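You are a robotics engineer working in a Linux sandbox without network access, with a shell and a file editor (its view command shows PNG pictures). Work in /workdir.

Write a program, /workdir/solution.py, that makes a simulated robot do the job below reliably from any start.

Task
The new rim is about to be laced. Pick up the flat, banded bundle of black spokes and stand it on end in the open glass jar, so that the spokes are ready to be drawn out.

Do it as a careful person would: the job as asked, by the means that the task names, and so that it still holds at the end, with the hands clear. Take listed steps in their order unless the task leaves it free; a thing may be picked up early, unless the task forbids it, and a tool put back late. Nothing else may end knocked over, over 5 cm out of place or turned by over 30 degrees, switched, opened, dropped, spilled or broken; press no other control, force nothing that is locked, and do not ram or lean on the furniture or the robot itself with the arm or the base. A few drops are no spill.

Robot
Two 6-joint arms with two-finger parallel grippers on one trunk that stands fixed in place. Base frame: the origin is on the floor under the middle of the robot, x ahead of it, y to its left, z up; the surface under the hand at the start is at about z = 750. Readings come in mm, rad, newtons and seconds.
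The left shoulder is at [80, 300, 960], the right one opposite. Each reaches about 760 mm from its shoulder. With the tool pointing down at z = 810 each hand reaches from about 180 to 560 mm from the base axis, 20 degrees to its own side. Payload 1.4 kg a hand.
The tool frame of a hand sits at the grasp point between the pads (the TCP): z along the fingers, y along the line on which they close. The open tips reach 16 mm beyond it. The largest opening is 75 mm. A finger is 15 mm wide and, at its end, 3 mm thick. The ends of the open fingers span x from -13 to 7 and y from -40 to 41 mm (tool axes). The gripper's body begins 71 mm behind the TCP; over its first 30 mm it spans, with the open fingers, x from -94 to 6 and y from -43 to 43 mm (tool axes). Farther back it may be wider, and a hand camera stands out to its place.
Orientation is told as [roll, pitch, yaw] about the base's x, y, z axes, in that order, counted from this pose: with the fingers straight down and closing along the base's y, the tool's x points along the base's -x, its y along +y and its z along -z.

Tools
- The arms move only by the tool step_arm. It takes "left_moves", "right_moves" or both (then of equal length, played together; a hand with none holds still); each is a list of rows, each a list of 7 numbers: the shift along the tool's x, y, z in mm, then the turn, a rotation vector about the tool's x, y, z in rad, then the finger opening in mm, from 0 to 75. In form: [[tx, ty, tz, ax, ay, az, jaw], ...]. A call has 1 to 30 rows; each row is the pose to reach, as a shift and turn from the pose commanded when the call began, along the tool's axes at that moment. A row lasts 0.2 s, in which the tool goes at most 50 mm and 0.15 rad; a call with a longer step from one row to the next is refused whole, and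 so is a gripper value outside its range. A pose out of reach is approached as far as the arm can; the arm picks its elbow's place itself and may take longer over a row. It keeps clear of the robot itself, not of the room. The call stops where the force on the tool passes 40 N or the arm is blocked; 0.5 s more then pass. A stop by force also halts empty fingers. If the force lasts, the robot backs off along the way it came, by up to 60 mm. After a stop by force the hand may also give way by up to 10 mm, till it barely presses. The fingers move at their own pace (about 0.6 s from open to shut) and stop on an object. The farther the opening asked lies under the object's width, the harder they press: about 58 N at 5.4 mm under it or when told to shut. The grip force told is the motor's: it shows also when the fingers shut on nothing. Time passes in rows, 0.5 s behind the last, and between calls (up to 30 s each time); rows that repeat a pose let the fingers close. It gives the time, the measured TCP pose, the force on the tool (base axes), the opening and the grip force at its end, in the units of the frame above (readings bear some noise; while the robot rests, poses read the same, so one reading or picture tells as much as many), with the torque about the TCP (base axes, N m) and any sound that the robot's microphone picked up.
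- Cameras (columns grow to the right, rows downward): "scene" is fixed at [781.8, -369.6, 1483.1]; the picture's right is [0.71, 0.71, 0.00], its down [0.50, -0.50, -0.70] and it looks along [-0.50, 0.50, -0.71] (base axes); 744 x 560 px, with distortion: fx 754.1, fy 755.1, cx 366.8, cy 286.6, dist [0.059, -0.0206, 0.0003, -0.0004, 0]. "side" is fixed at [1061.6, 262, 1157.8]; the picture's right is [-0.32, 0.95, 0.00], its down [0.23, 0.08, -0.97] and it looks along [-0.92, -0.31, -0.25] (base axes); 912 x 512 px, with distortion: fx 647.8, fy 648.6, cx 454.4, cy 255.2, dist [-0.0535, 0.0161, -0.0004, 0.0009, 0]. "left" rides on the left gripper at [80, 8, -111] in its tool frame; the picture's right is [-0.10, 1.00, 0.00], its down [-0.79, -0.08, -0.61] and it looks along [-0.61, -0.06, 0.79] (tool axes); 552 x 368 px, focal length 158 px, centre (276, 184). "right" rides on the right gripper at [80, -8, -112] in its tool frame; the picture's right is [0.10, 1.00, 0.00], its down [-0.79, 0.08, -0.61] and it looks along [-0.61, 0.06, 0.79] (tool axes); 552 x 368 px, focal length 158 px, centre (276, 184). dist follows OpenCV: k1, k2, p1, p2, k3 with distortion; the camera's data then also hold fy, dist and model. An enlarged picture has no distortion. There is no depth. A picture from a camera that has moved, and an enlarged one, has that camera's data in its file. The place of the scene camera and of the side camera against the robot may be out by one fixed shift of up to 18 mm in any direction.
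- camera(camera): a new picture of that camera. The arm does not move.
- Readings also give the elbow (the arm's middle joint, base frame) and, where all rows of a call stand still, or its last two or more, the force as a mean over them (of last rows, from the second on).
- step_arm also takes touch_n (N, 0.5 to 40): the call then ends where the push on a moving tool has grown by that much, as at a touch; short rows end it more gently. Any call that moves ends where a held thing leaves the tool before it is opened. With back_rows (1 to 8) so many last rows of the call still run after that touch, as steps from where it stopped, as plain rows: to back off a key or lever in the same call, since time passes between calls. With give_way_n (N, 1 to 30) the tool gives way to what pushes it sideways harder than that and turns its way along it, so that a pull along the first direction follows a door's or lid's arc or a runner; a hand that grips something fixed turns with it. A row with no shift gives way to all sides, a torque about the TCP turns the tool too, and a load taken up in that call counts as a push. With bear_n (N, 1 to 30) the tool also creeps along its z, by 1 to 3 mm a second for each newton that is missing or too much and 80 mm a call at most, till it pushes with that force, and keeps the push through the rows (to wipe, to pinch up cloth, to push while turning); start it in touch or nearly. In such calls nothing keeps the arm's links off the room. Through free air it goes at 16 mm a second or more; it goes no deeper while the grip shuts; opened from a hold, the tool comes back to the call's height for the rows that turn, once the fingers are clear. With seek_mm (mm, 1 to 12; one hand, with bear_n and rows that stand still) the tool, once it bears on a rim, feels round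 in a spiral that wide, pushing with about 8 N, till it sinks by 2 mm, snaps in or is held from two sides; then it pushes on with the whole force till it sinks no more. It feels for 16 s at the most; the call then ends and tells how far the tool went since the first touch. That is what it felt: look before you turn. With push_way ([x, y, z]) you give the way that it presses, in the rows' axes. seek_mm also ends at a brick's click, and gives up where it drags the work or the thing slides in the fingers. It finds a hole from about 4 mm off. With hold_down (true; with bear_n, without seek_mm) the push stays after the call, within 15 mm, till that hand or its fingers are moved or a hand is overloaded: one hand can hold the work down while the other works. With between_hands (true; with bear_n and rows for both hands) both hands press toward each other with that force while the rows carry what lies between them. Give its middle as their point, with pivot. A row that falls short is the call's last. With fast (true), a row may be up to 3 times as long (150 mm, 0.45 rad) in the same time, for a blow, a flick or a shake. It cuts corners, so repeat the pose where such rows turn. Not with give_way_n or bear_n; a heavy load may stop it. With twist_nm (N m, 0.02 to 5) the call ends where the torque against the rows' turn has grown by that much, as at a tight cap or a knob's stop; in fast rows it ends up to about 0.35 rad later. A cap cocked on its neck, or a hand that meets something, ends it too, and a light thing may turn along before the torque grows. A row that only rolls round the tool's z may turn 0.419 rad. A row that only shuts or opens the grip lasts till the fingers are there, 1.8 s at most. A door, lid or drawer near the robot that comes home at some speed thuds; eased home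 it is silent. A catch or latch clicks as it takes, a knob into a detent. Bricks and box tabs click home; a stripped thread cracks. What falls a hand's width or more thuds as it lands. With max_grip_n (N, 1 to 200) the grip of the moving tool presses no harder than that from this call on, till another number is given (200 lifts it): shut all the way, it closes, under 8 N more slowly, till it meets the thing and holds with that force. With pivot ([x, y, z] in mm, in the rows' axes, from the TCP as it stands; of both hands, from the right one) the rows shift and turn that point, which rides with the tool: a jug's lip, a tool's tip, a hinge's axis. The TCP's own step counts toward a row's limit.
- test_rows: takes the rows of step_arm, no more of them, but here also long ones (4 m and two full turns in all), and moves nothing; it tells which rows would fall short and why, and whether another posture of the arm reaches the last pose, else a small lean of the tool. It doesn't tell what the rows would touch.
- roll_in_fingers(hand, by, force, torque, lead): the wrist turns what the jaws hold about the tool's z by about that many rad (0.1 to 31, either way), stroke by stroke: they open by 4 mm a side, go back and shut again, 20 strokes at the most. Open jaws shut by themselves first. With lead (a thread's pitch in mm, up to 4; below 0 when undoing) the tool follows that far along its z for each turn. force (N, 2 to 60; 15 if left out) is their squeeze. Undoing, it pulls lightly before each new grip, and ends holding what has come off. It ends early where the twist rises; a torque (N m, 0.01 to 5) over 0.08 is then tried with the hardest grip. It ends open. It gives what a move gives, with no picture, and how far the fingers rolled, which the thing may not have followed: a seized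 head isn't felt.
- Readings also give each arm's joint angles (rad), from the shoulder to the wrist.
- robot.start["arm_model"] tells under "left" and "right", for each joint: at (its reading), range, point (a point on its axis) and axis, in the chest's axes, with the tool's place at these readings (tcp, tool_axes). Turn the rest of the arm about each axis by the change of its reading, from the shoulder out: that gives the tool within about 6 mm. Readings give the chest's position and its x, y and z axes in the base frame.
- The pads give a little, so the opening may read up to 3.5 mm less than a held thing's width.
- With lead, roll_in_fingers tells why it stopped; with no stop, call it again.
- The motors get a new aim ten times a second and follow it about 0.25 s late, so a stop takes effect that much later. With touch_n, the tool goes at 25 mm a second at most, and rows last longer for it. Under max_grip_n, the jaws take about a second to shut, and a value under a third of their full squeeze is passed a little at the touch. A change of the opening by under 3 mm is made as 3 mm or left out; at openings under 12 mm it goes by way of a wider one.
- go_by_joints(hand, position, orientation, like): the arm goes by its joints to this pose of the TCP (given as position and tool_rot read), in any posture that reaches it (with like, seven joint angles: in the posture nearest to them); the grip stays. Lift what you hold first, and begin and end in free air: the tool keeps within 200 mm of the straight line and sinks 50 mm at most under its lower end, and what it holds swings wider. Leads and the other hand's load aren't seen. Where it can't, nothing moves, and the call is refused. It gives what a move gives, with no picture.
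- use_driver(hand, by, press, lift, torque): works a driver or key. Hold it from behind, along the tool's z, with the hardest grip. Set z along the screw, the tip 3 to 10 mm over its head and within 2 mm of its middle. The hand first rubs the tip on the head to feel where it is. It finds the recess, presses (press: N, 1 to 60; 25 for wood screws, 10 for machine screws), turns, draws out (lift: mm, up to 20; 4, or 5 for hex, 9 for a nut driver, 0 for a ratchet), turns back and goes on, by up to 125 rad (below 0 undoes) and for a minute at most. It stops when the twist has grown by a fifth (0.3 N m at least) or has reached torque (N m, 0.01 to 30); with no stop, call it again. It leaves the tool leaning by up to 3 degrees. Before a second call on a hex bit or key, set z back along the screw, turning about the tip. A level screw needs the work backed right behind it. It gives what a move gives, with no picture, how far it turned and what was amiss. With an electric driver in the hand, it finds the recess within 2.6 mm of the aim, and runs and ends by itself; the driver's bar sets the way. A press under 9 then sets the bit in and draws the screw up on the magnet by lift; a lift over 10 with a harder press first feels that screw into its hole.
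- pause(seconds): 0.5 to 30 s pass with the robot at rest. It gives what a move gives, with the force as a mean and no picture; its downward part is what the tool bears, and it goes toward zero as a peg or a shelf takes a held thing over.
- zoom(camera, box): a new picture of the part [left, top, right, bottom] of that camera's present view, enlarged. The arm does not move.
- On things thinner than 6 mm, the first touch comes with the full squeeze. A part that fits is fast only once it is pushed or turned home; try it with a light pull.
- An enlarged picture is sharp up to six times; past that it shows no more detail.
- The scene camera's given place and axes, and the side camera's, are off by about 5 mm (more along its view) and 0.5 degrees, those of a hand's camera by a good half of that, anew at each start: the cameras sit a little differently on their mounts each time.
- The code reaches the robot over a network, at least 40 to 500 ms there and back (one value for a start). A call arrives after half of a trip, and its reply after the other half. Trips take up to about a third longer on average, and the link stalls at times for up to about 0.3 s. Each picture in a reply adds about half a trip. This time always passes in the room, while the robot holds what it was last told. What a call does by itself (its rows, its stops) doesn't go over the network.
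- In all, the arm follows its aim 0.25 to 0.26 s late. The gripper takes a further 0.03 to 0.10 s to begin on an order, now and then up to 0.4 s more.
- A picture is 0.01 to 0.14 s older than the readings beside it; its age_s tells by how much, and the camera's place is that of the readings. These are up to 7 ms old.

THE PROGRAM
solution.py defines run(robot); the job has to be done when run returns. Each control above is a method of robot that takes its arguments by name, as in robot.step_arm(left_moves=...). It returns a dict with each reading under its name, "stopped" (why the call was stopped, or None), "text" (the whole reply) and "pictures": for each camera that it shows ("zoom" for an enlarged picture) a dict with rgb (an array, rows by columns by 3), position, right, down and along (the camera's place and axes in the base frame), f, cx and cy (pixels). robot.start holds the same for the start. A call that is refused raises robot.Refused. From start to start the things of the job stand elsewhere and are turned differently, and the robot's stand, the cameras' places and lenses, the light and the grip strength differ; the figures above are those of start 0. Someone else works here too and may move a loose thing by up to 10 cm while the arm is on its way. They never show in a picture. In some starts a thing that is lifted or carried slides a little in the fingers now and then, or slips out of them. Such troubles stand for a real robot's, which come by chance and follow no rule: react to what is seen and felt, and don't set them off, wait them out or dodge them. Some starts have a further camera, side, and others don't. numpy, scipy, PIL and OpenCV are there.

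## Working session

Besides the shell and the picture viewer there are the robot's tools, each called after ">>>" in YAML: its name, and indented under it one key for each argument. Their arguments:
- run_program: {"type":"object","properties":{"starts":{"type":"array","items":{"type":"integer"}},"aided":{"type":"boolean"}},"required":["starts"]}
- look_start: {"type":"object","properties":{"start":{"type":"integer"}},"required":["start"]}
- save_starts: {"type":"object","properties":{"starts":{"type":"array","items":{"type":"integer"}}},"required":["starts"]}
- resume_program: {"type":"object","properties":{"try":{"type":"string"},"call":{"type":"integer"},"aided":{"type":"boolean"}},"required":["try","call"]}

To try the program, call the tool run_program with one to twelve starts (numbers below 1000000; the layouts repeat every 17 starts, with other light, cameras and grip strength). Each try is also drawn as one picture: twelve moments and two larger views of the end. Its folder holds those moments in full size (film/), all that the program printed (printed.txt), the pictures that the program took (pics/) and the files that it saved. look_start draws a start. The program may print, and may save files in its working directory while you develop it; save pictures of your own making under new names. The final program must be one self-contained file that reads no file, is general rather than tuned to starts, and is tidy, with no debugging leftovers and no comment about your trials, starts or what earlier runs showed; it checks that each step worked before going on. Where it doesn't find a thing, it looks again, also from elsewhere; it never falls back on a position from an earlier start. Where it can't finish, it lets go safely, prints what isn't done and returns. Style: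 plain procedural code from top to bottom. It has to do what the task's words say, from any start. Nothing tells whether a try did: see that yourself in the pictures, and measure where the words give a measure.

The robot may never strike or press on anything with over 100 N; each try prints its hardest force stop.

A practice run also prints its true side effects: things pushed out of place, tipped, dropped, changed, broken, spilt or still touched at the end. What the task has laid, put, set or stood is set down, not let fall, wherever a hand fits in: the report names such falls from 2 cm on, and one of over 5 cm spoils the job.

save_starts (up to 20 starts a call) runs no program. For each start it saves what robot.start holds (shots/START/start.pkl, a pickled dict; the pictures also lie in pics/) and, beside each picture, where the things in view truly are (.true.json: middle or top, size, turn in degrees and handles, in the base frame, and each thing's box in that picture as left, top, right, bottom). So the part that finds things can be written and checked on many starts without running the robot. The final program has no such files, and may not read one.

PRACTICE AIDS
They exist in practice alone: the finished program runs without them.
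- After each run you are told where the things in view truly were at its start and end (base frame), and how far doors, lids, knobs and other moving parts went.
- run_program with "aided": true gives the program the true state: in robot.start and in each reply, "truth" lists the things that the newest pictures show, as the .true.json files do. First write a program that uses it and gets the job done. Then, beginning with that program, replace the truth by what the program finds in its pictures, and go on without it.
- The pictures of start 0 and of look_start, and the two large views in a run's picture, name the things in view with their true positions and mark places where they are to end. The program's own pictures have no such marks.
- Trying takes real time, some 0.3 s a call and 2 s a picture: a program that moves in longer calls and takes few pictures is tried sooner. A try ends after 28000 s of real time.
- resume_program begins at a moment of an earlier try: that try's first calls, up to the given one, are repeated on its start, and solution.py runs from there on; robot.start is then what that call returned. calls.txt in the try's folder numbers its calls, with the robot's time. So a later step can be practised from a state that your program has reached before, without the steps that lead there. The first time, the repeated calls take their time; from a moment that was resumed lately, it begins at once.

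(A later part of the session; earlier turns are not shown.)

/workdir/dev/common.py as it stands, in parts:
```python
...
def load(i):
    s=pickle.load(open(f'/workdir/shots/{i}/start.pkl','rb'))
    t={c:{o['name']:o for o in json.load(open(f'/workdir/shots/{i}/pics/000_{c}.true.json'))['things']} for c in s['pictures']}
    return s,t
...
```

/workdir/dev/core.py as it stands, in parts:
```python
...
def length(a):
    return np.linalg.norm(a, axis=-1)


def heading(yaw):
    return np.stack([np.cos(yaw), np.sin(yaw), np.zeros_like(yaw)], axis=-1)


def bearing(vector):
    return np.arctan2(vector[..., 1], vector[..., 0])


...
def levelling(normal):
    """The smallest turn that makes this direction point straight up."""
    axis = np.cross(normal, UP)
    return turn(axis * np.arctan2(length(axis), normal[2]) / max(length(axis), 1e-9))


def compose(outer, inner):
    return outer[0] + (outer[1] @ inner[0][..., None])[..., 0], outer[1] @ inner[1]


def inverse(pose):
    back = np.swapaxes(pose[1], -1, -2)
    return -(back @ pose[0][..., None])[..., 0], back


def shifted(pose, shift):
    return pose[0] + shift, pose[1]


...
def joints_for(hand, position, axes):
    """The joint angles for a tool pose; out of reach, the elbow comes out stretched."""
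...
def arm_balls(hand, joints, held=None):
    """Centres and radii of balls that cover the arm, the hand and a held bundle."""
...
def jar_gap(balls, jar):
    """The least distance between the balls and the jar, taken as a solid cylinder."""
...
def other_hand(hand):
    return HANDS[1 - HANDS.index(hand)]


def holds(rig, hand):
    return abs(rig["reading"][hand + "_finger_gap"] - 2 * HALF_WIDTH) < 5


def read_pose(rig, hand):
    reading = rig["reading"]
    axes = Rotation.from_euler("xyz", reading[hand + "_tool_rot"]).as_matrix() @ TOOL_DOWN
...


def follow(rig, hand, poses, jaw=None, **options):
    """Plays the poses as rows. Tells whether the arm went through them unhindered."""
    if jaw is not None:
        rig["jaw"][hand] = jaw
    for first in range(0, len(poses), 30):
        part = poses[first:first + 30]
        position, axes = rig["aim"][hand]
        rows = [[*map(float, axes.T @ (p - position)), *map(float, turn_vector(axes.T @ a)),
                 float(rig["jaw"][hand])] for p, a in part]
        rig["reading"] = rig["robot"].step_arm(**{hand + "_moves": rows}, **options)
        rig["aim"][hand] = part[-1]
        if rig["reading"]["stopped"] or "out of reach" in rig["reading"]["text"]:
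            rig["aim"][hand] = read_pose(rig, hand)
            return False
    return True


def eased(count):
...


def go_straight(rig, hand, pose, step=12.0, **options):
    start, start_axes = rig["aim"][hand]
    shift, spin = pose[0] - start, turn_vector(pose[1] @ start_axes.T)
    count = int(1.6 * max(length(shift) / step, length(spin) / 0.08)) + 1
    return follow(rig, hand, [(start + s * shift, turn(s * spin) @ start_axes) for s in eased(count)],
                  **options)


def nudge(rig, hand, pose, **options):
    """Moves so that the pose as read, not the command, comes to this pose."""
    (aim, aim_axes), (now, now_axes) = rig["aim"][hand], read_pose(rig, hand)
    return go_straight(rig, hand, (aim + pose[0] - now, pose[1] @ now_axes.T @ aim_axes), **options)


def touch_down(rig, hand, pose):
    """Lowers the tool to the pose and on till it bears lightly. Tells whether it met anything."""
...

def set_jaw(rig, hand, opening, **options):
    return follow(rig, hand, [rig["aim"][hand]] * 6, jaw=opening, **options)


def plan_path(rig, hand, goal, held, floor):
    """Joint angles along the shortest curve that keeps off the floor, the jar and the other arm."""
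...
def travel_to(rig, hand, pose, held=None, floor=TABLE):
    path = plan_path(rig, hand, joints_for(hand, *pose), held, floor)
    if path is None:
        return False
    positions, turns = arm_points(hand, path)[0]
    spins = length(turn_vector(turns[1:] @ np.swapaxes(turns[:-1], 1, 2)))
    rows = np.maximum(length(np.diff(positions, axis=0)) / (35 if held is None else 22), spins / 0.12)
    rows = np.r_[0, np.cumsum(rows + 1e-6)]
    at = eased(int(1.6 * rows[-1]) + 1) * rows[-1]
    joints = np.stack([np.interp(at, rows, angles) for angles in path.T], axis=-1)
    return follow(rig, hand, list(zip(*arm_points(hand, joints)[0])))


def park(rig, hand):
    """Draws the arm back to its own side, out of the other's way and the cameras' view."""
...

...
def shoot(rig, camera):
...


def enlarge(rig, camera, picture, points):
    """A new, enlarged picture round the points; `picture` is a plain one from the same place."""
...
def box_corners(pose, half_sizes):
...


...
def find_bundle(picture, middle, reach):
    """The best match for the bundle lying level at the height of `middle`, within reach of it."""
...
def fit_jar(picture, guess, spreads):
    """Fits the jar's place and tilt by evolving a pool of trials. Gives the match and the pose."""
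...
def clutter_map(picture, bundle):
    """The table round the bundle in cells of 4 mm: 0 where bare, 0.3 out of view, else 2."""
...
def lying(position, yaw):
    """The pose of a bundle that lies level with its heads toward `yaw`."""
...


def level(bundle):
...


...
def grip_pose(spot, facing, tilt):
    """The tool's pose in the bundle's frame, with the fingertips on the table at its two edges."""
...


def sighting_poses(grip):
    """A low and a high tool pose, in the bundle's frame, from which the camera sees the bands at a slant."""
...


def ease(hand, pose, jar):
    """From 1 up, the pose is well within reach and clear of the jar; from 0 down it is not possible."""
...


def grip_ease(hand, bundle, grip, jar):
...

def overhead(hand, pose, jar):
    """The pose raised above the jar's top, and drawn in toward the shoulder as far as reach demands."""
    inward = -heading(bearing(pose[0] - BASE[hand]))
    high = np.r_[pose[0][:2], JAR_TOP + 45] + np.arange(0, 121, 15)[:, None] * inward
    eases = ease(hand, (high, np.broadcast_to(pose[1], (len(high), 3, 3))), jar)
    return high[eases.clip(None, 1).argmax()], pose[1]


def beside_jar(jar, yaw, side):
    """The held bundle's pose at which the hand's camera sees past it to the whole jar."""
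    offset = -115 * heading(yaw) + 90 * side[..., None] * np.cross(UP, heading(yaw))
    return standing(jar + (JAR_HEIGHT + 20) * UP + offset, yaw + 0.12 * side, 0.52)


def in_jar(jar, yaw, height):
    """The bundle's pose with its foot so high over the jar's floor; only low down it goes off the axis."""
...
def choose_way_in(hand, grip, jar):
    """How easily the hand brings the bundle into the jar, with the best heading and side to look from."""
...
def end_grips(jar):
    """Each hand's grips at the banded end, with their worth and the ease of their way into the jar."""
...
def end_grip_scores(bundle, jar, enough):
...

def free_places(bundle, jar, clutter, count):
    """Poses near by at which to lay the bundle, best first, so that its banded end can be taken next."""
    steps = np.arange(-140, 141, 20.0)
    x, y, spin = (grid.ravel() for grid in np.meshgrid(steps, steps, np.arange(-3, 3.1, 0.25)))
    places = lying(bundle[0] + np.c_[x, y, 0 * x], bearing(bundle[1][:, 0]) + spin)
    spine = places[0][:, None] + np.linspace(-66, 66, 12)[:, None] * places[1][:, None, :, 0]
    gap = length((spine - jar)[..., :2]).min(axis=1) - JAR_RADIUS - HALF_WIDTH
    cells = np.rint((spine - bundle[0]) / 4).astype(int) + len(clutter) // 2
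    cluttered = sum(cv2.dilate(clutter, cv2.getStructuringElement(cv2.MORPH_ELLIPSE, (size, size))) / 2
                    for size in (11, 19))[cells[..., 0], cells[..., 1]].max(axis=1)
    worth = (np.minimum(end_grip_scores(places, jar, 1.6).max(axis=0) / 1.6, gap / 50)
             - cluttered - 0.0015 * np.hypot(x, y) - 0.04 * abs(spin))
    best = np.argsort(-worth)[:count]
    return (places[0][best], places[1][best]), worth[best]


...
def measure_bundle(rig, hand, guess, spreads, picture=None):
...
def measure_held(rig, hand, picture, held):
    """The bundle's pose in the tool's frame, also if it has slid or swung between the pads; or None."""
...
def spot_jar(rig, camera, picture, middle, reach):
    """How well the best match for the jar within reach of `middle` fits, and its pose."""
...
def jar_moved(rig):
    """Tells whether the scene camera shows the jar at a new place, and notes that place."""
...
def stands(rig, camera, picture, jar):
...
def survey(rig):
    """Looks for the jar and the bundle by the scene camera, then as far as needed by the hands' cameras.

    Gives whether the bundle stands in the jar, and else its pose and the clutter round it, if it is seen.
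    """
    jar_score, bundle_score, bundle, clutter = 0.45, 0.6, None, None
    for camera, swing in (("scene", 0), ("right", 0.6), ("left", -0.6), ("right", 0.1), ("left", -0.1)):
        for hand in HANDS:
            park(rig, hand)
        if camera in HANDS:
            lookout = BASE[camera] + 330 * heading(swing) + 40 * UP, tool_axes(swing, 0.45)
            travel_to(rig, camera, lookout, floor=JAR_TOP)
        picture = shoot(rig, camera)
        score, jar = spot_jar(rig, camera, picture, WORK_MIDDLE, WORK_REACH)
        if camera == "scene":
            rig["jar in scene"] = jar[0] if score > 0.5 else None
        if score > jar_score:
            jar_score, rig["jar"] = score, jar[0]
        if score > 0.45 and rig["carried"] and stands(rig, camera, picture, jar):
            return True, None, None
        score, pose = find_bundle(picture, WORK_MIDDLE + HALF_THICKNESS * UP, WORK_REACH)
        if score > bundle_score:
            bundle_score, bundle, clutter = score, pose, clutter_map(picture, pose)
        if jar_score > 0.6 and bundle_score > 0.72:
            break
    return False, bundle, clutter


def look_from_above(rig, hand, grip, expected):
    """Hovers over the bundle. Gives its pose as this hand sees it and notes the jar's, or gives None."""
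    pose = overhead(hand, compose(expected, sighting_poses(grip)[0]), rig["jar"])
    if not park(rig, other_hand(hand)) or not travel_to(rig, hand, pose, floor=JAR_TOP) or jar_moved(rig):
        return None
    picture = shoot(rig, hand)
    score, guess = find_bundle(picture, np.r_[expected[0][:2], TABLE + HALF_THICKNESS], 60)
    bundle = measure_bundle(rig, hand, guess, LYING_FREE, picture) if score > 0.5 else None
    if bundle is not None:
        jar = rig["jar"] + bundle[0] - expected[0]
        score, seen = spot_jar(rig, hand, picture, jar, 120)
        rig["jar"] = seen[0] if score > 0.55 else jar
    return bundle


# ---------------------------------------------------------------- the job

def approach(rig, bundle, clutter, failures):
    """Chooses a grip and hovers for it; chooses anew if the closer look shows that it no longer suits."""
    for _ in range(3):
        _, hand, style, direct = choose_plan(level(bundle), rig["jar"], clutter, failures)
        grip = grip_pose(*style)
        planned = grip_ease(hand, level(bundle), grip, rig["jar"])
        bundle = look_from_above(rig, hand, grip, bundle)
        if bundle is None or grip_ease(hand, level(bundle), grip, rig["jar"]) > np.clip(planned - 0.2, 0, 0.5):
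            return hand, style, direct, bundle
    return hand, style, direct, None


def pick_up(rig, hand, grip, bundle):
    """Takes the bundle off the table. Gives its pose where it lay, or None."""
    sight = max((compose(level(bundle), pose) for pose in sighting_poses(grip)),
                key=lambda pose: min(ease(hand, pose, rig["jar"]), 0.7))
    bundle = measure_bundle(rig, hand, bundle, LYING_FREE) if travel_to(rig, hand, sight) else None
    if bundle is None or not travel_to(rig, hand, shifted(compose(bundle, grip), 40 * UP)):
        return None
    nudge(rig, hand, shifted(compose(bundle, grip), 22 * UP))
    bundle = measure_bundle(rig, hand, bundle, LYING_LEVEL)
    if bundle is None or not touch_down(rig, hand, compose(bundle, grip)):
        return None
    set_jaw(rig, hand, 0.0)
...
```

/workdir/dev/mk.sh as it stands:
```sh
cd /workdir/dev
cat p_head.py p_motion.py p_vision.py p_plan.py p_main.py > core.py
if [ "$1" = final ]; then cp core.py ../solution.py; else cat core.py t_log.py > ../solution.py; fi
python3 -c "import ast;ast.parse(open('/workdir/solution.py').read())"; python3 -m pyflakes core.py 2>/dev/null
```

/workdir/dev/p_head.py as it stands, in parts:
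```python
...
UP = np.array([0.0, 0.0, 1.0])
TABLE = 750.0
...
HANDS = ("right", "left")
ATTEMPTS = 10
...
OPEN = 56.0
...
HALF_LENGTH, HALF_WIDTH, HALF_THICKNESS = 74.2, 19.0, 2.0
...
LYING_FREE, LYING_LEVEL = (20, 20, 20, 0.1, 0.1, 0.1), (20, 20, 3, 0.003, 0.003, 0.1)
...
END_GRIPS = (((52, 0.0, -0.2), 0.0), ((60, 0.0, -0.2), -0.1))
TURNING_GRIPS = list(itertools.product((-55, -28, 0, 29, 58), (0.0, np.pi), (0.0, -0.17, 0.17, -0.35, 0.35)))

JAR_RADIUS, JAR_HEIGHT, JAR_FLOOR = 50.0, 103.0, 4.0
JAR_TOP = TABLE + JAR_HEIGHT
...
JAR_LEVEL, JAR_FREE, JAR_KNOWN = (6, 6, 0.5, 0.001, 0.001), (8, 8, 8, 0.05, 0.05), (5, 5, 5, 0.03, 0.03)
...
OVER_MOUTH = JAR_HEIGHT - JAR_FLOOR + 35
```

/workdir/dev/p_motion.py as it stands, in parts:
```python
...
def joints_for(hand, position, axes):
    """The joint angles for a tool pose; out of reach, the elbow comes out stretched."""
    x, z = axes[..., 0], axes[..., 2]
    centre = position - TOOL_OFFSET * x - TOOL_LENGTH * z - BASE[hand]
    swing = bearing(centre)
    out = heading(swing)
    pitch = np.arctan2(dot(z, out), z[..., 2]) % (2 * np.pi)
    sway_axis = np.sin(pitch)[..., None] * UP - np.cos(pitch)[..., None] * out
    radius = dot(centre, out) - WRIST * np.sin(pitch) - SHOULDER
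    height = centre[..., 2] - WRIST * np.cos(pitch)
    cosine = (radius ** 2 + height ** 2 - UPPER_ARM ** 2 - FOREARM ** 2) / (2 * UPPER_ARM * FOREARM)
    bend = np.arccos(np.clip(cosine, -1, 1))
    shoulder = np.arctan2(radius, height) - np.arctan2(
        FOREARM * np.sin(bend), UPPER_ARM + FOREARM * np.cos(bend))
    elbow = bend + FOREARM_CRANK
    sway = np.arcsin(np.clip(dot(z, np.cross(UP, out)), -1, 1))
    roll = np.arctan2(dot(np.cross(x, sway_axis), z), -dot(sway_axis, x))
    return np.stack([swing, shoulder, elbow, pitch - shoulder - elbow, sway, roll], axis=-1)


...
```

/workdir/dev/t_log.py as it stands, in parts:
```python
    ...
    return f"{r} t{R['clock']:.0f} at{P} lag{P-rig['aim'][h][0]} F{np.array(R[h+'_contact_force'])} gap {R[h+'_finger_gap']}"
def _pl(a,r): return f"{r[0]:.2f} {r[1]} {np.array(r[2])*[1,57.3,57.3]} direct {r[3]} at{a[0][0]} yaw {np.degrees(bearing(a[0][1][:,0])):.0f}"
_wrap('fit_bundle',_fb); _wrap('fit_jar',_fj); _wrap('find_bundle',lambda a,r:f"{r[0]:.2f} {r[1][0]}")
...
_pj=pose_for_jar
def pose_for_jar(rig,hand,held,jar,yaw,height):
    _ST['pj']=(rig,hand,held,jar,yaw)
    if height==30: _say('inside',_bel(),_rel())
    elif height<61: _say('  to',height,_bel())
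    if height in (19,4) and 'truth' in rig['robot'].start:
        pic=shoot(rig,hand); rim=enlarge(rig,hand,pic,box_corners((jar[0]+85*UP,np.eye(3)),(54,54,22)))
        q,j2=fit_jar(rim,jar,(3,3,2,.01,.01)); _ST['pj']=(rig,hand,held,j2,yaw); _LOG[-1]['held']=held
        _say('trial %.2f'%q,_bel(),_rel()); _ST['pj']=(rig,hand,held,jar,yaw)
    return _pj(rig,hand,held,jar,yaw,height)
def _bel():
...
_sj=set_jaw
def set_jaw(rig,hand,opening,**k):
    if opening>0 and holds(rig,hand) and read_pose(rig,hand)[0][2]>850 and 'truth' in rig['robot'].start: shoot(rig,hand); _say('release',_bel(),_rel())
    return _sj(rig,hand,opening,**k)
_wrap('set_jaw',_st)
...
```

```bash
cd /workdir/dev; python3 - <<'E'
def sub(f,a,b):
    s=open(f).read(); assert s.count(a)==1,(f,a,s.count(a)); open(f,'w').write(s.replace(a,b))
sub('p_head.py','''TURNING_GRIPS = list(itertools.product((-55, -28, 0, 29, 58), (0.0, np.pi), (0.0, -0.17, 0.17, -0.35, 0.35)))
''','''TURNING_GRIPS = list(itertools.product((-55, -28, 0, 29, 58), (0.0, np.pi), (0.0, -0.17, 0.17, -0.35, 0.35)))
DRAGGING_GRIPS = list(itertools.product((-45, 0, 45), np.radians(np.arange(15, 360, 30)), (0.0, 0.3, 0.55)))
''')
sub('p_motion.py','''        rig["reading"] = rig["robot"].step_arm(**{hand + "_moves": rows}, **options)
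''','''        try:
            rig["reading"] = rig["robot"].step_arm(**{hand + "_moves": rows})
        except rig["robot"].Refused:
            return False
''')
sub('p_motion.py','def follow(rig, hand, poses, jaw=None, **options):\n    """Plays the poses as rows. Tells whether the arm went through them unhindered."""\n    if jaw is not None:\n        rig["jaw"][hand] = jaw\n',
 'def follow(rig, hand, poses):\n    """Plays the poses as rows. Tells whether the arm went through them unhindered."""\n')
sub('p_motion.py','step=12.0, **options):','step=12.0):')
sub('p_motion.py','''for s in eased(count)],
                  **options)''','for s in eased(count)])')
sub('p_motion.py','def nudge(rig, hand, pose, **options):','def nudge(rig, hand, pose, step=12.0):')
sub('p_motion.py','now_axes.T @ aim_axes), **options)','now_axes.T @ aim_axes), step)')
sub('p_motion.py','''def set_jaw(rig, hand, opening, **options):
    return follow(rig, hand, [rig["aim"][hand]] * 6, jaw=opening, **options)
''','''def set_jaw(rig, hand, opening):
    rig["jaw"][hand] = opening
    return follow(rig, hand, [rig["aim"][hand]] * 6)
''')
sub('p_motion.py','''    path = plan_path(rig, hand, joints_for(hand, *pose), held, floor)
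    if path is None:
        return False
''','''    goal = joints_for(hand, *pose)
    path = plan_path(rig, hand, goal, held, floor)
    if path is None or jar_gap(arm_balls(hand, goal, held), rig["jar"]) < 0:
        return False
''')
sub('p_plan.py','''    high = np.r_[pose[0][:2], JAR_TOP + 45] + np''','''    high = np.r_[pose[0][:2], max(pose[0][2], JAR_TOP + 45)] + np''')
s=open('p_plan.py').read()
i=s.index('def free_places')
s=s[:i]+'''def spine(bundle):
    return bundle[0][..., None, :] + np.linspace(-66, 66, 12)[:, None] * bundle[1][..., None, :, 0]


def gap_beside_jar(points, jar):
    return length((points - jar)[..., :2]).min(axis=-1) - JAR_RADIUS - HALF_WIDTH


def free_places(bundle, jar, clutter, purpose, count=None):
    """Poses near by for the bundle, best first, and their worth.

    Once turned, it is to be taken by its banded end. Dragged, it keeps its heading and needs a free way.
    """
    steps = np.arange(-140, 141, 20.0)
    spins, stages = (np.arange(-3, 3.1, 0.25), [1.0]) if purpose == "turn" else ([0.0], [0.25, 0.5, 0.75, 1.0])
    x, y, spin = (grid.ravel() for grid in np.meshgrid(steps, steps, spins))
    shifts = np.c_[x, y, 0 * x]
    places = lying(bundle[0] + shifts, bearing(bundle[1][:, 0]) + spin)
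    next_grips = end_grip_scores(places, jar, 1.6) if purpose == "turn" else [
        grip_ease(hand, places, grip_pose(0, facing, 0.0), jar) for hand in HANDS for facing in (0.0, np.pi)]
    easy, cluttered = np.minimum(np.max(next_grips, axis=0) / 1.6, 1.0), 0.0
    widened = sum(cv2.dilate(clutter, cv2.getStructuringElement(cv2.MORPH_ELLIPSE, (size, size))) / 2
                  for size in (11, 19))
    for stage in stages:
        points = spine(shifted(places, (stage - 1) * shifts))
        cells = np.rint((points - bundle[0]) / 4).astype(int) + len(clutter) // 2
        cluttered = np.maximum(cluttered, widened[cells[..., 0], cells[..., 1]].max(axis=1))
        easy = np.minimum(easy, gap_beside_jar(points, jar) / 50 + 1 - stage)
    worth = easy - cluttered - 0.0015 * length(shifts) - 0.04 * abs(spin)
    best = np.argsort(-worth)[:count]
    return (places[0][best], places[1][best]), worth[best]


def choose_place(hand, grip, jar, places, worth, enough=1.0):
    """The best of the places that the hand reaches with this grip, and its score."""
    there = np.min([ease(hand, compose(places, shifted(grip, rise * UP)), jar) for rise in (0, 45)], axis=0)
    scores = np.minimum(there.clip(None, enough), worth + 0.4) + 0.3 * (worth - 1)
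    return scores.max(), (places[0][scores.argmax()], places[1][scores.argmax()])


def choose_plan(bundle, jar, clutter, failures):
    """A score, a hand, a style of grip and its purpose.

    That is to "stand" the bundle in the jar if a hand can take its banded end as it lies; else to "turn" it
    and lay it down better; else, where no hand gets round it, to "drag" it out with the fingertips.
    """
    def doubt(hand, style):
        return 0.25 * sum(hand == other and style[1] == facing and abs(style[0] - spot) < 15
                          for other, (spot, facing, _) in failures)

    best = max((score - doubt(hand, style), hand, style, "stand")
               for score, (hand, style, _, _) in zip(end_grip_scores(bundle, jar, 1.0), end_grips(jar)))
    for purpose, styles, cost in (("turn", TURNING_GRIPS, 0.0), ("drag", DRAGGING_GRIPS, 0.5)):
        if best[0] > 0.6 - cost:
            break
        places, worth = free_places(bundle, jar, clutter, purpose, 600)
        for hand, style in itertools.product(HANDS, styles):
            grip, (spot, _, tilt) = grip_pose(*style), style
            here = min(grip_ease(hand, bundle, grip, jar), 1.0)
            if here - 0.2 - cost > best[0]:
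                score = choose_place(hand, grip, jar, places, worth, here)[0] - cost - doubt(hand, style)
                best = max(best, (score - 0.3 * abs(tilt) - 0.002 * abs(spot), hand, style, purpose))
    return best
'''
open('p_plan.py','w').write(s)

s=open('p_main.py').read()
i=s.index('def look_from_above')
s=s[:i]+'''def look_from_above(rig, hand, grip, expected):
    """Hovers over the bundle. Gives its pose as this hand sees it and notes the jar's, or gives None."""
    pose = overhead(hand, compose(expected, sighting_poses(grip)[0]), rig["jar"])
    if not park(rig, other_hand(hand)) or not travel_to(rig, hand, pose, floor=JAR_TOP) or jar_moved(rig):
        return None
    picture = shoot(rig, hand)
    score, guess = find_bundle(picture, np.r_[expected[0][:2], TABLE + HALF_THICKNESS], 60)
    bundle = measure_bundle(rig, hand, guess, LYING_FREE, picture) if score > 0.5 else None
    if bundle is None or length(bundle[0] - expected[0]) > 60:
        return None
    jar = rig["jar"] + np.clip(bundle[0] - expected[0], -30, 30)
    score, seen = spot_jar(rig, hand, picture, jar, 120)
    rig["jar"] = seen[0] if score > 0.55 else jar
    return bundle


# ---------------------------------------------------------------- the job

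def approach(rig, bundle, clutter, failures):
    """Chooses a grip and hovers for it; chooses anew if the closer look shows that it no longer suits."""
    for _ in range(3):
        _, hand, style, purpose = choose_plan(level(bundle), rig["jar"], clutter, failures)
        grip = grip_pose(*style)
        enough = np.clip(grip_ease(hand, level(bundle), grip, rig["jar"]) - 0.2, 0, 0.5)
        bundle = look_from_above(rig, hand, grip, bundle)
        if bundle is None or grip_ease(hand, level(bundle), grip, rig["jar"]) > enough:
            return hand, style, purpose, bundle
    return hand, style, purpose, None


def close_in(rig, hand, grip, bundle):
    """Brings the fingers close over the bundle, looking on the way. Gives its pose, or None."""
    sight = max((compose(level(bundle), pose) for pose in sighting_poses(grip)),
                key=lambda pose: min(ease(hand, pose, rig["jar"]), 0.7))
    bundle = measure_bundle(rig, hand, bundle, LYING_FREE) if travel_to(rig, hand, sight) else None
    if bundle is None or jar_moved(rig) or not travel_to(rig, hand, shifted(compose(bundle, grip), 40 * UP)):
        return None
    nudge(rig, hand, shifted(compose(bundle, grip), 22 * UP))
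    return measure_bundle(rig, hand, bundle, LYING_LEVEL)


def lift(rig, hand):
    go_straight(rig, hand, shifted(read_pose(rig, hand), 50 * UP), step=8)


def pick_up(rig, hand, grip, bundle):
    if not touch_down(rig, hand, compose(bundle, grip)):
        return False
    set_jaw(rig, hand, 0.0)
    if holds(rig, hand):
        rig["carried"] = True
        lift(rig, hand)
    return holds(rig, hand)


def pose_at_better_place(rig, hand, grip, bundle, clutter, purpose):
    """The tool's pose with the bundle on bare table near by; the tilt seen in it is the wrist's error."""
    _, place = choose_place(hand, grip, rig["jar"], *free_places(bundle, rig["jar"], clutter, purpose))
    return compose((place[0], levelling(bundle[1][:, 2]).T @ place[1]), grip)


def drag(rig, hand, grip, bundle, clutter):
    """Rests the shut fingertips on the bundle and draws it over the table to where it can be gripped."""
    start, end = compose(bundle, grip), pose_at_better_place(rig, hand, grip, bundle, clutter, "drag")
    set_jaw(rig, hand, 0.0)
    if touch_down(rig, hand, shifted(start, 2 * HALF_THICKNESS * UP)):
        go_straight(rig, hand, shifted(rig["aim"][hand], end[0] - start[0] - 5 * UP), step=8)
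    lift(rig, hand)


def lay_down(rig, hand, grip, bundle, clutter):
    """Sets the held bundle down near where it lay, with its banded end in easy reach."""
    for _ in range(3):
        jar_moved(rig)
        pose = pose_at_better_place(rig, hand, grip, bundle, clutter, "turn")
        arrived = travel_to(rig, hand, shifted(pose, 45 * UP), inverse(grip))
        if not holds(rig, hand):
            return
        if arrived and (not jar_moved(rig) or ease(hand, pose, rig["jar"]) > 1):
            break
        travel_to(rig, hand, overhead(hand, rig["aim"][hand], rig["jar"]), inverse(grip))
    else:
        go_straight(rig, hand, overhead(hand, pose, rig["jar"]))
    touch_down(rig, hand, pose)


def pose_for_jar(rig, hand, held, jar, yaw, height):
    """The tool's pose for the bundle at that height in the jar; the tilt seen in the jar is the wrist's error."""
    tool, upright = read_pose(rig, hand)[0], levelling(jar[1][:, 2])
    position, axes = compose(in_jar(tool + upright @ (jar[0] - tool), yaw, height), inverse(held))
    return position, upright.T @ axes


def carry_to_jar(rig, hand, held):
    """Brings the bundle over the jar's mouth. Gives its pose in the hand, the jar's pose and the heading."""
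    jar_moved(rig)
    travel_to(rig, hand, overhead(hand, rig["aim"][hand], rig["jar"]), held)
    for attempt in range(4):
        reach, yaw, side = choose_way_in(hand, inverse(held), rig["jar"])
        pose = compose(beside_jar(rig["jar"], yaw, side * (-1) ** (attempt // 2)), inverse(held))
        if reach < 0 or not holds(rig, hand):
            return None
        if not travel_to(rig, hand, pose, held, JAR_TOP) or jar_moved(rig):
            continue
        picture = shoot(rig, hand)
        seen = measure_held(rig, hand, picture, held)
        if seen is None:
            continue
        held = seen
        score, jar = spot_jar(rig, hand, picture, rig["jar"], 120)
        if score < 0.45:
            continue
        off, rig["jar"] = length(jar[0] - rig["jar"]), jar[0]
        sag = rig["aim"][hand][0][2] - read_pose(rig, hand)[0][2]
        pose = pose_for_jar(rig, hand, held, jar, yaw, OVER_MOUTH + max(sag, 0))
        if off < 50 and travel_to(rig, hand, pose, held) and not jar_moved(rig):
            return held, jar, yaw
    return None


def lower_into_jar(rig, hand, held, jar, yaw):
    """Lowers the bundle to the jar's floor, close to the rim. Tells whether it got there, and the jar's pose."""
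    held = measure_held(rig, hand, shoot(rig, hand), held) or held
    for height in (115.0, 85.0, 60.0, 42.0):
        if not nudge(rig, hand, pose_for_jar(rig, hand, held, jar, yaw, height), step=8):
            return False, jar
    picture = shoot(rig, hand)
    held = measure_held(rig, hand, picture, held) or held
    rim = enlarge(rig, hand, picture, box_corners((jar[0] + 95 * UP, np.eye(3)), (48, 48, 15)))
    score, seen = fit_jar(rim, jar, JAR_KNOWN)
    if score > 0.1:
        jar = seen
    elif jar_moved(rig):
        return False, jar
    for height in (30.0, 19.0, 10.0, 4.0, -1.0):
        if not nudge(rig, hand, pose_for_jar(rig, hand, held, jar, yaw, height), step=4):
            return height < 10, jar
    return True, jar


def stand_in_jar(rig, hand, held, jar, yaw):
    """Sets the bundle down in the jar, or else takes it out again. Tells whether it is seen to stand."""
    over_mouth = rig["aim"][hand]
    arrived, jar = lower_into_jar(rig, hand, held, jar, yaw)
    if not arrived and holds(rig, hand):
        go_straight(rig, hand, shifted(over_mouth, 15 * UP), step=8)
        return False
    set_jaw(rig, hand, OPEN)
    position, axes = read_pose(rig, hand)
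    go_straight(rig, hand, (position - 30 * axes[:, 2] + 60 * UP, rig["aim"][hand][1]))
    return stands(rig, hand, shoot(rig, hand), jar)


def clear_hand(rig, hand):
    """Opens the fingers and raises the hand above the jar's top."""
    set_jaw(rig, hand, OPEN)
    if read_pose(rig, hand)[0][2] < TABLE + 55:
        lift(rig, hand)
    if read_pose(rig, hand)[0][2] < JAR_TOP + 30:
        travel_to(rig, hand, overhead(hand, rig["aim"][hand], rig["jar"]))


def have_a_go(rig, failures):
    """One round of looking and acting, which ends with empty hands. Gives what is still amiss, or None."""
    done, bundle, clutter = survey(rig)
    if done:
        return None
    if rig["jar"] is None or bundle is None:
        return "the jar was not found" if rig["jar"] is None else "the bundle was not found"
    hand, style, purpose, bundle = approach(rig, bundle, clutter, failures)
    grip = grip_pose(*style)
    bundle = bundle and close_in(rig, hand, grip, bundle)
    amiss = "the bundle could not be picked up"
    failures.append((hand, style))
    if bundle is not None and purpose == "drag":
        drag(rig, hand, grip, bundle, clutter)
    elif bundle is not None and pick_up(rig, hand, grip, bundle):
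        amiss = "the bundle could not be brought into the jar"
        failures.clear()
        over_jar = carry_to_jar(rig, hand, inverse(grip)) if purpose == "stand" else None
        if over_jar is not None and stand_in_jar(rig, hand, *over_jar):
            amiss = None
        if holds(rig, hand):
            lay_down(rig, hand, grip, bundle, clutter)
    clear_hand(rig, hand)
    return amiss


def run(robot):
    rig = {"robot": robot, "reading": robot.start, "jaw": dict.fromkeys(HANDS, OPEN),
           "jar": None, "jar in scene": None, "carried": False}
    rig["aim"] = {hand: read_pose(rig, hand) for hand in HANDS}
    failures = []
    for _ in range(ATTEMPTS):
        amiss = have_a_go(rig, failures)
        if amiss is None:
            break
    for hand in HANDS:
        park(rig, hand)
    print("The bundle stands in the jar." if amiss is None else f"Not done: {amiss}.")
'''
a='''        if score > bundle_score:
'''
b='''        if score > bundle_score and (rig["jar"] is None or gap_beside_jar(spine(pose), rig["jar"]) > -30):
'''
assert a in s
s=s.replace(a,b)
open('p_main.py','w').write(s)
sub('t_log.py','direct {r[3]}','{r[3]}')
sub('t_log.py','''def set_jaw(rig,hand,opening,**k):''','''def set_jaw(rig,hand,opening):''')
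sub('t_log.py','''_sj(rig,hand,opening,**k)''','''_sj(rig,hand,opening)''')
s=open('t_log.py').read()
i=s.index("    if height in (19,4)"); j=s.index("    return _pj(")
open('t_log.py','w').write(s[:i]+s[j:])
E
sh mk.sh
cat > e8.py <<'E'
from core import *
from common import load
import time,sys
np.set_printoptions(precision=0,suppress=True,linewidth=200)
for i in range(int(sys.argv[1]),int(sys.argv[2])):
    s,t=load(i); T={}
    for c in t: T.update(t[c])
    b=T['bundle of spokes']; jar=np.r_[T['glass jar']['centre'][:2],TABLE]
    B=lying(np.array(b['centre']),np.radians(b['yaw']))
    cl=clutter_map(s['pictures']['scene'],find_bundle(s['pictures']['scene'],B[0],40)[1])
    t0=time.time()
    sc,h,st,pu=choose_plan(B,jar,cl,[]); g=grip_pose(*st)
    line=f"{i:2d} {b['centre'][:2]} {b['yaw']:5.0f} {jar[:2]} {sc:.2f} {h} {pu} {np.array(st)*[1,57.3,57.3]} ease {grip_ease(h,B,g,jar):.2f}"
    if pu!='stand':
        q,pl=choose_place(h,g,jar,*free_places(B,jar,cl,pu))
        line+=f" -> {q:.2f} {pl[0][:2]} {np.degrees(bearing(pl[1][:,0])):.0f} then {end_grip_scores(pl,jar,5).max():.2f}"
    print(line,f'{time.time()-t0:.1f}s')
E
cat > e11.py <<'E'
from core import *
import sys,time
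rng=np.random.default_rng(int(sys.argv[1]))
np.set_printoptions(precision=0,suppress=True,linewidth=200)
n=0; res={}
while n<int(sys.argv[2]):
    c=np.array([rng.uniform(340,620),rng.uniform(-200,150),752]); yaw=rng.uniform(-np.pi,np.pi); jar=np.array([rng.uniform(420,660),rng.uniform(-30,200),750])
    B=lying(c,np.float64(yaw))
    gap=gap_beside_jar(spine(B),jar)
    if gap<3: continue
    n+=1; chain=[]; line=f"{c[:2]} {np.degrees(yaw):.0f} jar {jar[:2]} gap {gap:.0f}:"; worst=9
    for k in range(5):
        xs=B[0][0]+np.arange(-65,66)*4.; cl=np.repeat((xs<290)[:,None]*2.,131,1)
        sc,h,st,pu=choose_plan(B,jar,cl,[]); g=grip_pose(*st); e=grip_ease(h,B,g,jar); worst=min(worst,e)
        chain.append(pu); line+=f" | {pu} {h[0]} {np.array(st)*[1,57.3,57.3]} s{sc:.2f} e{e:.2f}"
        if e<=0: chain.append('FAIL'); break
        if pu=='stand': break
        B=choose_place(h,g,jar,*free_places(B,jar,cl,pu))[1]; line+=f" ->{B[0][:2]}"
    key=' '.join(chain); res[key]=res.get(key,0)+1
    if key not in('stand','turn stand') or worst<.3: print(line,flush=True)
print(res)
E
python3 e8.py 0 17 | cut -c1-150 & python3 e11.py 1 100 > /tmp/mc1.txt; wait; cat /tmp/mc1.txt
```

```text
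 0 [442.0, 21.0]    80 [537.   8.] 0.27 left stand [ 52.   0. -11.] ease 0.27 0.6s
 1 [515.0, -112.0]   -55 [475. 109.] 0.88 right turn [-55.   0.   0.] ease 1.48 -> 0.99 [ 495. -112.] -69 then 1.64 1.2s
 2 [455.0, -70.0]   119 [600.  50.] 1.00 right stand [ 52.   0. -11.] ease 1.90 0.0s
 3 [348.0, -106.0]   -99 [421.  85.] 0.89 right turn [-28. 180.  10.] ease 1.39 -> 0.99 [ 348. -106.] -70 then 2.48 1.3s
 4 [502.0, -139.0]    81 [550. 100.] 0.87 right turn [-55.   0.   0.] ease 2.45 -> 0.98 [ 482. -159.] 110 then 1.99 2.0s
 5 [418.0, -110.0]    89 [600. 100.] 1.00 right stand [ 52.   0. -11.] ease 1.48 0.0s
 6 [455.0, -132.0]  -175 [550.  50.] 0.83 right turn [-55. 180.  10.] ease 1.80 -> 0.99 [ 455. -132.] 128 then 2.18 2.1s
 7 [460.0, -37.0]  -117 [537. 199.] 0.81 right turn [-28. 180.  20.] ease 2.59 -> 0.98 [460.   3.] -146 then 1.63 2.4s
 8 [414.0, 17.0]   112 [573.  92.] 0.88 right turn [-55.   0.   0.] ease 2.20 -> 0.99 [414.  17.] 141 then 1.63 2.0s
 9 [445.0, -123.0]   120 [529.  44.] 1.00 right stand [ 52.   0. -11.] ease 1.59 0.0s
10 [547.0, -9.0]    -5 [530. 130.] 0.12 left turn [-28.   0.  20.] ease 0.62 -> 0.28 [407. 111.] -77 then 1.05 1.5s
11 [459.0, -83.0]  -163 [607.  -6.] 0.93 right turn [  0. 180.  10.] ease 1.11 -> 0.98 [459. -83.] -77 then 2.04 1.2s
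12 [550.0, -127.0]    55 [470. 165.] 0.81 right turn [-55.   0.  10.] ease 1.99 -> 0.97 [ 510. -147.] 112 then 1.67 1.0s
13 [403.0, -68.0]    43 [550. 100.] 0.88 right turn [-55.   0.   0.] ease 3.39 -> 0.98 [403. -68.] 115 then 2.09 1.3s
14 [453.0, -64.0]    32 [650. 100.] 0.84 right turn [-55.   0.   0.] ease 2.78 -> 0.95 [433.  36.] 75 then 1.61 2.2s
15 [530.0, -50.0]    70 [650.  50.] 0.78 right turn [-28.   0.  20.] ease 1.90 -> 0.94 [430.  50.] 70 then 1.80 1.3s
16 [476.0, -77.0]   -96 [481. 170.] 0.89 right turn [-28. 180.  10.] ease 1.55 -> 1.00 [476. -77.] -82 then 1.61 2.3s
[551. -12.] -61 jar [609.  40.] gap 7: | stand r [ 52.   0. -11.] s0.00 e0.00
[543. -11.] -80 jar [459. 193.] gap 88: | drag r [  0. 135.  32.] s0.29 e2.17 ->[483. -91.] | stand r [ 52.   0. -11.] s1.00 e1.90
[520.  98.] 33 jar [482. 163.] gap 6: | turn l [-55. 180.   0.] s-0.41 e-0.22
[531.  75.] -111 jar [613.  14.] gap 29: | drag l [-45.  45.  32.] s0.21 e0.99 ->[471.  95.] | stand l [ 52.   0. -11.] s1.00 e1.42
[553.   9.] 150 jar [586.  85.] gap 14: | stand r [ 52.   0. -11.] s0.00 e0.00
[550. -45.] -105 jar [637. -26.] gap 11: | drag r [ 45. 135.  32.] s0.20 e1.03 ->[450. -65.] | turn r [-55. 180.  10.] s0.83 e1.26 ->[450. -65.] | stand r [ 52.   0. -11.] s1.00 e1.90
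[605. -78.] 92 jar [436.   8.] gap 99: | drag r [  0. 315.  32.] s0.27 e1.09 ->[ 525. -198.] | turn r [-55.   0.   0.] s0.87 e2.09 ->[ 545. -238.] | stand r [ 52.   0. -11.] s1.00 e1.68
[605.  27.] 31 jar [436. -18.] gap 44: | turn l [58.  0.  0.] s-0.19 e0.00
[416.   2.] 110 jar [484.  35.] gap 6: | stand r [ 52.   0. -11.] s-0.30 e-0.30
[605. 137.] 53 jar [487. 134.] gap 24: | stand r [ 52.   0. -11.] s-0.50 e-0.50
[531. -46.] -30 jar [590.  41.] gap 36: | turn r [-55. 180. -20.] s0.03 e0.29 ->[451. -46.] | stand r [ 52.   0. -11.] s1.00 e1.85
[542. -62.] -76 jar [651.  31.] gap 59: | stand r [ 52.   0. -11.] s0.22 e0.22
[590. -53.] -85 jar [425.  36.] gap 92: | drag r [  0. 135.  32.] s0.28 e1.28 ->[ 530. -153.] | stand r [ 52.   0. -11.] s1.00 e1.87
[605. 138.] 177 jar [430. 160.] gap 41: | drag l [  0. 135.  32.] s-0.03 e1.27 ->[505. 278.] | turn l [-55. 180.  10.] s0.80 e1.09 ->[545. 298.] | stand l [ 52.   0. -11.] s1.00 e1.95
{'stand': 20, 'turn stand': 68, 'stand FAIL': 4, 'drag stand': 3, 'turn FAIL': 2, 'drag turn stand': 3}
```

```bash
cd /workdir/dev; python3 - <<'E'
def sub(f,a,b):
    s=open(f).read(); assert s.count(a)==1,(f,a,s.count(a)); open(f,'w').write(s.replace(a,b))
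sub('p_head.py','''DRAGGING_GRIPS = list(itertools.product((-45, 0, 45), np.radians(np.arange(15, 360, 30)), (0.0, 0.3, 0.55)))''',
'''DRAGGING_GRIPS = list(itertools.product((-60, -30, 0, 30, 60), np.arange(0.1, 6.2, 0.4), (-0.3, 0.0, 0.3, 0.58)))''')
sub('p_motion.py','''    bend = np.arccos(np.clip(cosine, -1, 1))
''','''    bend = np.arccos(np.clip(cosine, -1, 1)) - np.maximum(cosine - 1, 0)
''')
sub('p_motion.py','out of reach, the elbow comes out stretched.','out of reach, the elbow comes out beyond its end.')
E
sh mk.sh; python3 e11.py 2 150 > /tmp/mc2.txt & python3 e11.py 1 150 > /tmp/mc1.txt; wait; cat /tmp/mc1.txt /tmp/mc2.txt | cut -c1-200
```

```text
[551. -12.] -61 jar [609.  40.] gap 7: | drag l [-60. 281. -17.] s-0.32 e0.43 ->[471. -52.] | stand r [ 52.   0. -11.] s1.00 e1.38
[543. -11.] -80 jar [459. 193.] gap 88: | drag r [  0. 143.  33.] s0.28 e2.14 ->[483. -91.] | stand r [ 52.   0. -11.] s1.00 e1.90
[520.  98.] 33 jar [482. 163.] gap 6: | drag r [-60.  52.  33.] s-0.38 e0.49 ->[400. -22.] | turn r [-55.   0.   0.] s0.87 e3.07 ->[400. -22.] | stand r [ 52.   0. -11.] s1.00 e2.60
[531.  75.] -111 jar [613.  14.] gap 29: | drag l [-60.  52.  33.] s0.18 e1.62 ->[471.  95.] | stand l [ 52.   0. -11.] s1.00 e1.42
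[553.   9.] 150 jar [586.  85.] gap 14: | drag l [ 60. 235.  33.] s-0.45 e0.40 ->[453. -51.] | stand r [ 52.   0. -11.] s0.87 e0.87
[550. -45.] -105 jar [637. -26.] gap 11: | drag r [ 60. 143.  33.] s0.16 e1.57 ->[450. -65.] | turn r [-55. 180.  10.] s0.83 e1.26 ->[450. -65.] | stand r [ 52.   0. -11.] s1.00 e1.90
[605. -78.] 92 jar [436.   8.] gap 99: | drag r [  0. 304.  33.] s0.26 e1.65 ->[ 525. -198.] | turn r [-55.   0.   0.] s0.87 e2.09 ->[ 545. -238.] | stand r [ 52.   0. -11.] s1.00 e1.68
[605.  27.] 31 jar [436. -18.] gap 44: | drag l [  0. 304.  33.] s0.18 e0.94 ->[485. 167.] | turn l [-55.   0.   0.] s0.87 e2.19 ->[445. 167.] | stand l [ 52.   0. -11.] s1.00 e1.59
[416.   2.] 110 jar [484.  35.] gap 6: | drag l [-60.  97. -17.] s-0.09 e0.68 ->[356. -38.] | stand r [ 52.   0. -11.] s1.00 e1.57
[605. 137.] 53 jar [487. 134.] gap 24: | drag l [ 30. 281.  33.] s-0.72 e0.41 ->[545. 277.] | turn l [58.  0. 20.] s0.48 e0.73 ->[525. 317.] | stand l [ 52.   0. -11.] s1.00 e2.04
[531. -46.] -30 jar [590.  41.] gap 36: | drag r [-60.  52.  33.] s0.17 e1.30 ->[451. -66.] | turn r [-55.   0.   0.] s0.88 e2.23 ->[451. -66.] | stand r [ 52.   0. -11.] s1.00 e2.04
[542. -62.] -76 jar [651.  31.] gap 59: | stand r [ 52.   0. -11.] s0.22 e0.22
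[590. -53.] -85 jar [425.  36.] gap 92: | drag r [  0. 143.  33.] s0.27 e1.24 ->[ 530. -153.] | stand r [ 52.   0. -11.] s1.00 e1.87
[605. 138.] 177 jar [430. 160.] gap 41: | drag l [-30. 143.  33.] s-0.10 e1.10 ->[505. 278.] | turn l [-55. 180.  10.] s0.80 e1.09 ->[545. 298.] | stand l [ 52.   0. -11.] s1.00 e1.95
[614. -71.] -89 jar [447.  70.] gap 114: | drag r [  0. 120.  33.] s0.27 e1.33 ->[ 494. -131.] | stand r [ 52.   0. -11.] s1.00 e1.55
[ 566. -118.] 126 jar [591.  16.] gap 34: | drag r [  0. 304.  33.] s0.29 e1.57 ->[ 506. -138.] | stand r [ 52.   0. -11.] s1.00 e1.68
[ 557. -115.] -74 jar [650.  53.] gap 83: | drag r [-30.  97.  17.] s0.33 e1.09 ->[ 517. -135.] | stand r [ 52.   0. -11.] s0.92 e1.29
[581. -49.] -82 jar [502. 199.] gap 126: | drag r [  0. 143.  33.] s0.28 e1.36 ->[ 521. -129.] | stand r [ 52.   0. -11.] s1.00 e1.87
[ 608. -171.] -67 jar [593. -22.] gap 20: | drag r [ 0. 97. 33.] s0.28 e1.17 ->[ 528. -231.] | turn r [-55.   0.   0.] s0.88 e2.26 ->[ 508. -231.] | stand r [ 52.   0. -11.] s1.00 e2.14
[469.  41.] 131 jar [514. 134.] gap 25: | drag l [-30.  97. -17.] s0.26 e0.94 ->[409.   1.] | stand r [ 52.   0. -11.] s1.00 e1.85
[384. 140.] 149 jar [455. 194.] gap 14: | drag l [60. 97.  0.] s0.33 e1.03 ->[384.  40.] | stand r [ 52.   0. -11.] s1.00 e2.12
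[432. 126.] 105 jar [513. 167.] gap 20: | drag r [-60. 304.  33.] s0.18 e1.02 ->[372. 106.] | turn r [-55.   0.  10.] s0.80 e1.59 ->[352. 166.] | stand l [ 52.   0. -11.] s1.00 e1.77
[575.  60.] 170 jar [422.  70.] gap 19: | drag l [-30. 143.  33.] s0.15 e1.05 ->[495. 200.] | turn l [-28. 180.  10.] s0.86 e1.80 ->[535. 220.] | stand l [ 52.   0. -11.] s1.00 e1.79
[543.  65.] 74 jar [632. 144.] gap 3: | drag r [  0. 327.  33.] s0.29 e1.07 ->[463.  65.] | stand l [ 52.   0. -11.] s1.00 e1.09
[609. -62.] 91 jar [574.  99.] gap 32: | drag r [  0. 304.  33.] s0.27 e1.30 ->[ 489. -122.] | turn r [-55.   0.   0.] s0.86 e2.56 ->[ 489. -122.] | stand r [ 52.   0. -11.] s1.00 e2.22
{'stand': 36, 'turn stand': 90, 'drag stand': 13, 'drag turn stand': 11}
[599. -35.] 70 jar [446.  -6.] gap 85: | drag r [  0. 327.  33.] s-0.08 e1.21 ->[ 519. -175.] | turn r [-55.   0.   0.] s0.84 e2.30 ->[ 539. -195.] | stand r [ 52.   0. -11.] s1.00 e1.77
[613.   7.] 96 jar [518.  15.] gap 25: | drag r [-60. 304.  33.] s-1.15 e-0.02
[481. 128.] 90 jar [558. 112.] gap 8: | turn l [58.  0.  0.] s-0.02 e0.13 ->[421. 148.] | stand l [ 52.   0. -11.] s1.00 e1.77
[615. -44.] -65 jar [432.  60.] gap 93: | drag r [ 0. 74. 33.] s-0.03 e0.71 ->[ 515. -144.] | turn r [-55.   0. -10.] s0.84 e1.56 ->[ 515. -144.] | stand r [ 52.   0. -11.] s1.00 e1.96
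[613.  12.] 168 jar [431. 173.] gap 120: | drag l [ 30. 189.  33.] s0.18 e1.10 ->[ 473. -128.] | turn r [-55. 180.  10.] s0.83 e1.34 ->[ 473. -128.] | stand r [ 52.   0. -11.] s1.00 e2.31
[546. 109.] -140 jar [467. -15.] gap 17: | drag l [ 0. 74. 33.] s0.29 e1.04 ->[486. 169.] | turn l [-55. 180.  10.] s0.80 e1.96 ->[426. 209.] | stand l [ 52.   0. -11.] s1.00 e1.71
[ 594. -105.] 77 jar [477. -13.] gap 66: | drag r [  0. 350.  33.] s0.26 e1.16 ->[ 514. -225.] | turn r [-55.   0.   0.] s0.86 e2.63 ->[ 514. -285.] | stand r [ 52.   0. -11.] s1.00 e1.99
[603.  16.] -123 jar [482.   7.] gap 28: | drag l [-30.  97.  33.] s-0.56 e0.42 ->[563. 156.] | turn l [-55.   0. -20.] s0.74 e1.02 ->[543. 176.] | stand l [ 52.   0. -11.] s1.00 e1.70
[597. -31.] 57 jar [551.  41.] gap 10: | drag r [-60.  29.  33.] s-0.04 e0.86 ->[ 497. -171.] | turn r [-55.   0.   0.] s0.87 e2.77 ->[ 477. -191.] | stand r [ 52.   0. -11.] s1.00 e1.82
[ 585. -129.] 110 jar [568. 119.] gap 117: | drag r [  0. 327.  33.] s0.29 e1.10 ->[ 525. -169.] | stand r [ 52.   0. -11.] s1.00 e1.41
[611.  96.] 6 jar [510. 197.] gap 45: | turn l [-28.   0.  20.] s-0.03 e0.24 ->[471. -24.] | stand r [ 52.   0. -11.] s1.00 e1.53
[619.  -3.] -109 jar [433.  46.] gap 123: | drag r [ 60. 166.  33.] s0.02 e0.99 ->[ 499. -143.] | turn r [-28. 180.  10.] s0.89 e1.27 ->[ 499. -143.] | stand r [ 52.   0. -11.] s1.00 e2.49
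[598. -58.] 7 jar [533.  47.] gap 43: | drag r [-60.  74.  33.] s-0.23 e0.63 ->[ 458. -118.] | turn r [-55.   0.   0.] s0.88 e2.41 ->[ 458. -118.] | stand r [ 52.   0. -11.] s1.00 e2.47
[380. -40.] 148 jar [447.   5.] gap 5: | drag r [ 60. 212.  33.] s0.16 e1.02 ->[ 400. -140.] | stand r [ 52.   0. -11.] s0.68 e0.68
[571. -32.] 132 jar [427.  75.] gap 46: | drag r [  0. 281.  33.] s0.28 e1.63 ->[ 491. -112.] | turn r [-55. 180.  10.] s0.80 e1.49 ->[ 531. -172.] | stand r [ 52.   0. -11.] s1.00 e1.74
[573. -21.] -159 jar [471.  29.] gap 15: | drag r [-30. 189.  33.] s-0.36 e0.44 ->[ 473. -141.] | turn r [-28. 180.  10.] s0.87 e1.81 ->[ 473. -161.] | stand r [ 52.   0. -11.] s1.00 e2.01
[536.  63.] -104 jar [447. 181.] gap 49: | drag l [  0. 327. -17.] s0.34 e1.19 ->[416. -37.] | turn r [-55. 180.  10.] s0.83 e1.14 ->[416. -37.] | stand r [ 52.   0. -11.] s1.00 e2.80
[600.  32.] 93 jar [488. 148.] gap 51: | drag r [-60. 304.  33.] s0.08 e0.95 ->[460. -68.] | turn r [-55.   0.   0.] s0.87 e2.61 ->[440. -88.] | stand r [ 52.   0. -11.] s1.00 e1.75
[601. -13.] 97 jar [444. -20.] gap 87: | drag r [  0. 304.  33.] s-0.14 e0.72 ->[ 541. -153.] | turn r [-55.   0.   0.] s0.84 e1.04 ->[ 541. -193.] | stand r [ 52.   0. -11.] s1.00 e2.01
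[560.  13.] 125 jar [515. 164.] gap 29: | drag r [  0. 281.  33.] s0.28 e1.48 ->[460. -27.] | stand r [ 52.   0. -11.] s1.00 e1.09
[516.  -6.] -39 jar [551. 115.] gap 47: | turn l [ 0.  0. 20.] s0.12 e0.26 ->[476. -46.] | stand r [ 52.   0. -11.] s1.00 e1.72
[ 616. -126.] -88 jar [516.  -7.] gap 42: | drag r [  0. 143.  33.] s0.28 e1.13 ->[ 536. -206.] | stand r [ 52.   0. -11.] s1.00 e1.87
[570.  54.] 49 jar [456.  74.] gap 30: | drag l [ 30. 258.  33.] s-0.80 e0.34 ->[550. 194.] | turn l [58.  0. 20.] s0.28 e0.52 ->[550. 214.] | stand l [ 52.   0. -11.] s1.00 e1.64
[607. 113.] 97 jar [425. -30.] gap 136: | drag l [  0. 258.  33.] s0.27 e2.10 ->[507. 173.] | stand l [ 52.   0. -11.] s1.00 e1.34
[ 599. -159.] 87 jar [501.  53.] gap 109: | drag r [  0. 327.  33.] s0.29 e2.05 ->[ 519. -199.] | turn r [-55.   0.   0.] s0.88 e2.38 ->[ 519. -219.] | stand r [ 52.   0. -11.] s1.00 e1.79
[581.  80.] -102 jar [658.  56.] gap 12: | drag l [-60.  52.  33.] s-0.10 e0.74 ->[501. 120.] | turn l [-55.   0.   0.] s0.89 e2.10 ->[501. 120.] | stand l [ 52.   0. -11.] s1.00 e1.75
[580.  72.] 38 jar [652. 190.] gap 10: | drag l [-30. 350.  33.] s0.21 e1.26 ->[460.  72.] | turn r [-55.   0.  10.] s0.82 e1.37 ->[440.  52.] | stand l [ 52.   0. -11.] s1.00 e1.70
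[546. -32.] 10 jar [575.  78.] gap 34: | drag r [-60. 281.   0.] s0.33 e1.35 ->[446. -92.] | turn r [-55.   0.   0.] s0.88 e3.06 ->[446. -92.] | stand r [ 52.   0. -11.] s1.00 e2.48
[603. -89.] 21 jar [557.   2.] gap 32: | drag r [-60.  74.  33.] s-0.17 e0.69 ->[ 483. -189.] | turn r [-55.   0.   0.] s0.87 e3.09 ->[ 483. -189.] | stand r [ 52.   0. -11.] s1.00 e1.79
{'turn stand': 76, 'stand': 48, 'drag turn stand': 20, 'drag FAIL': 1, 'drag stand': 5}
```

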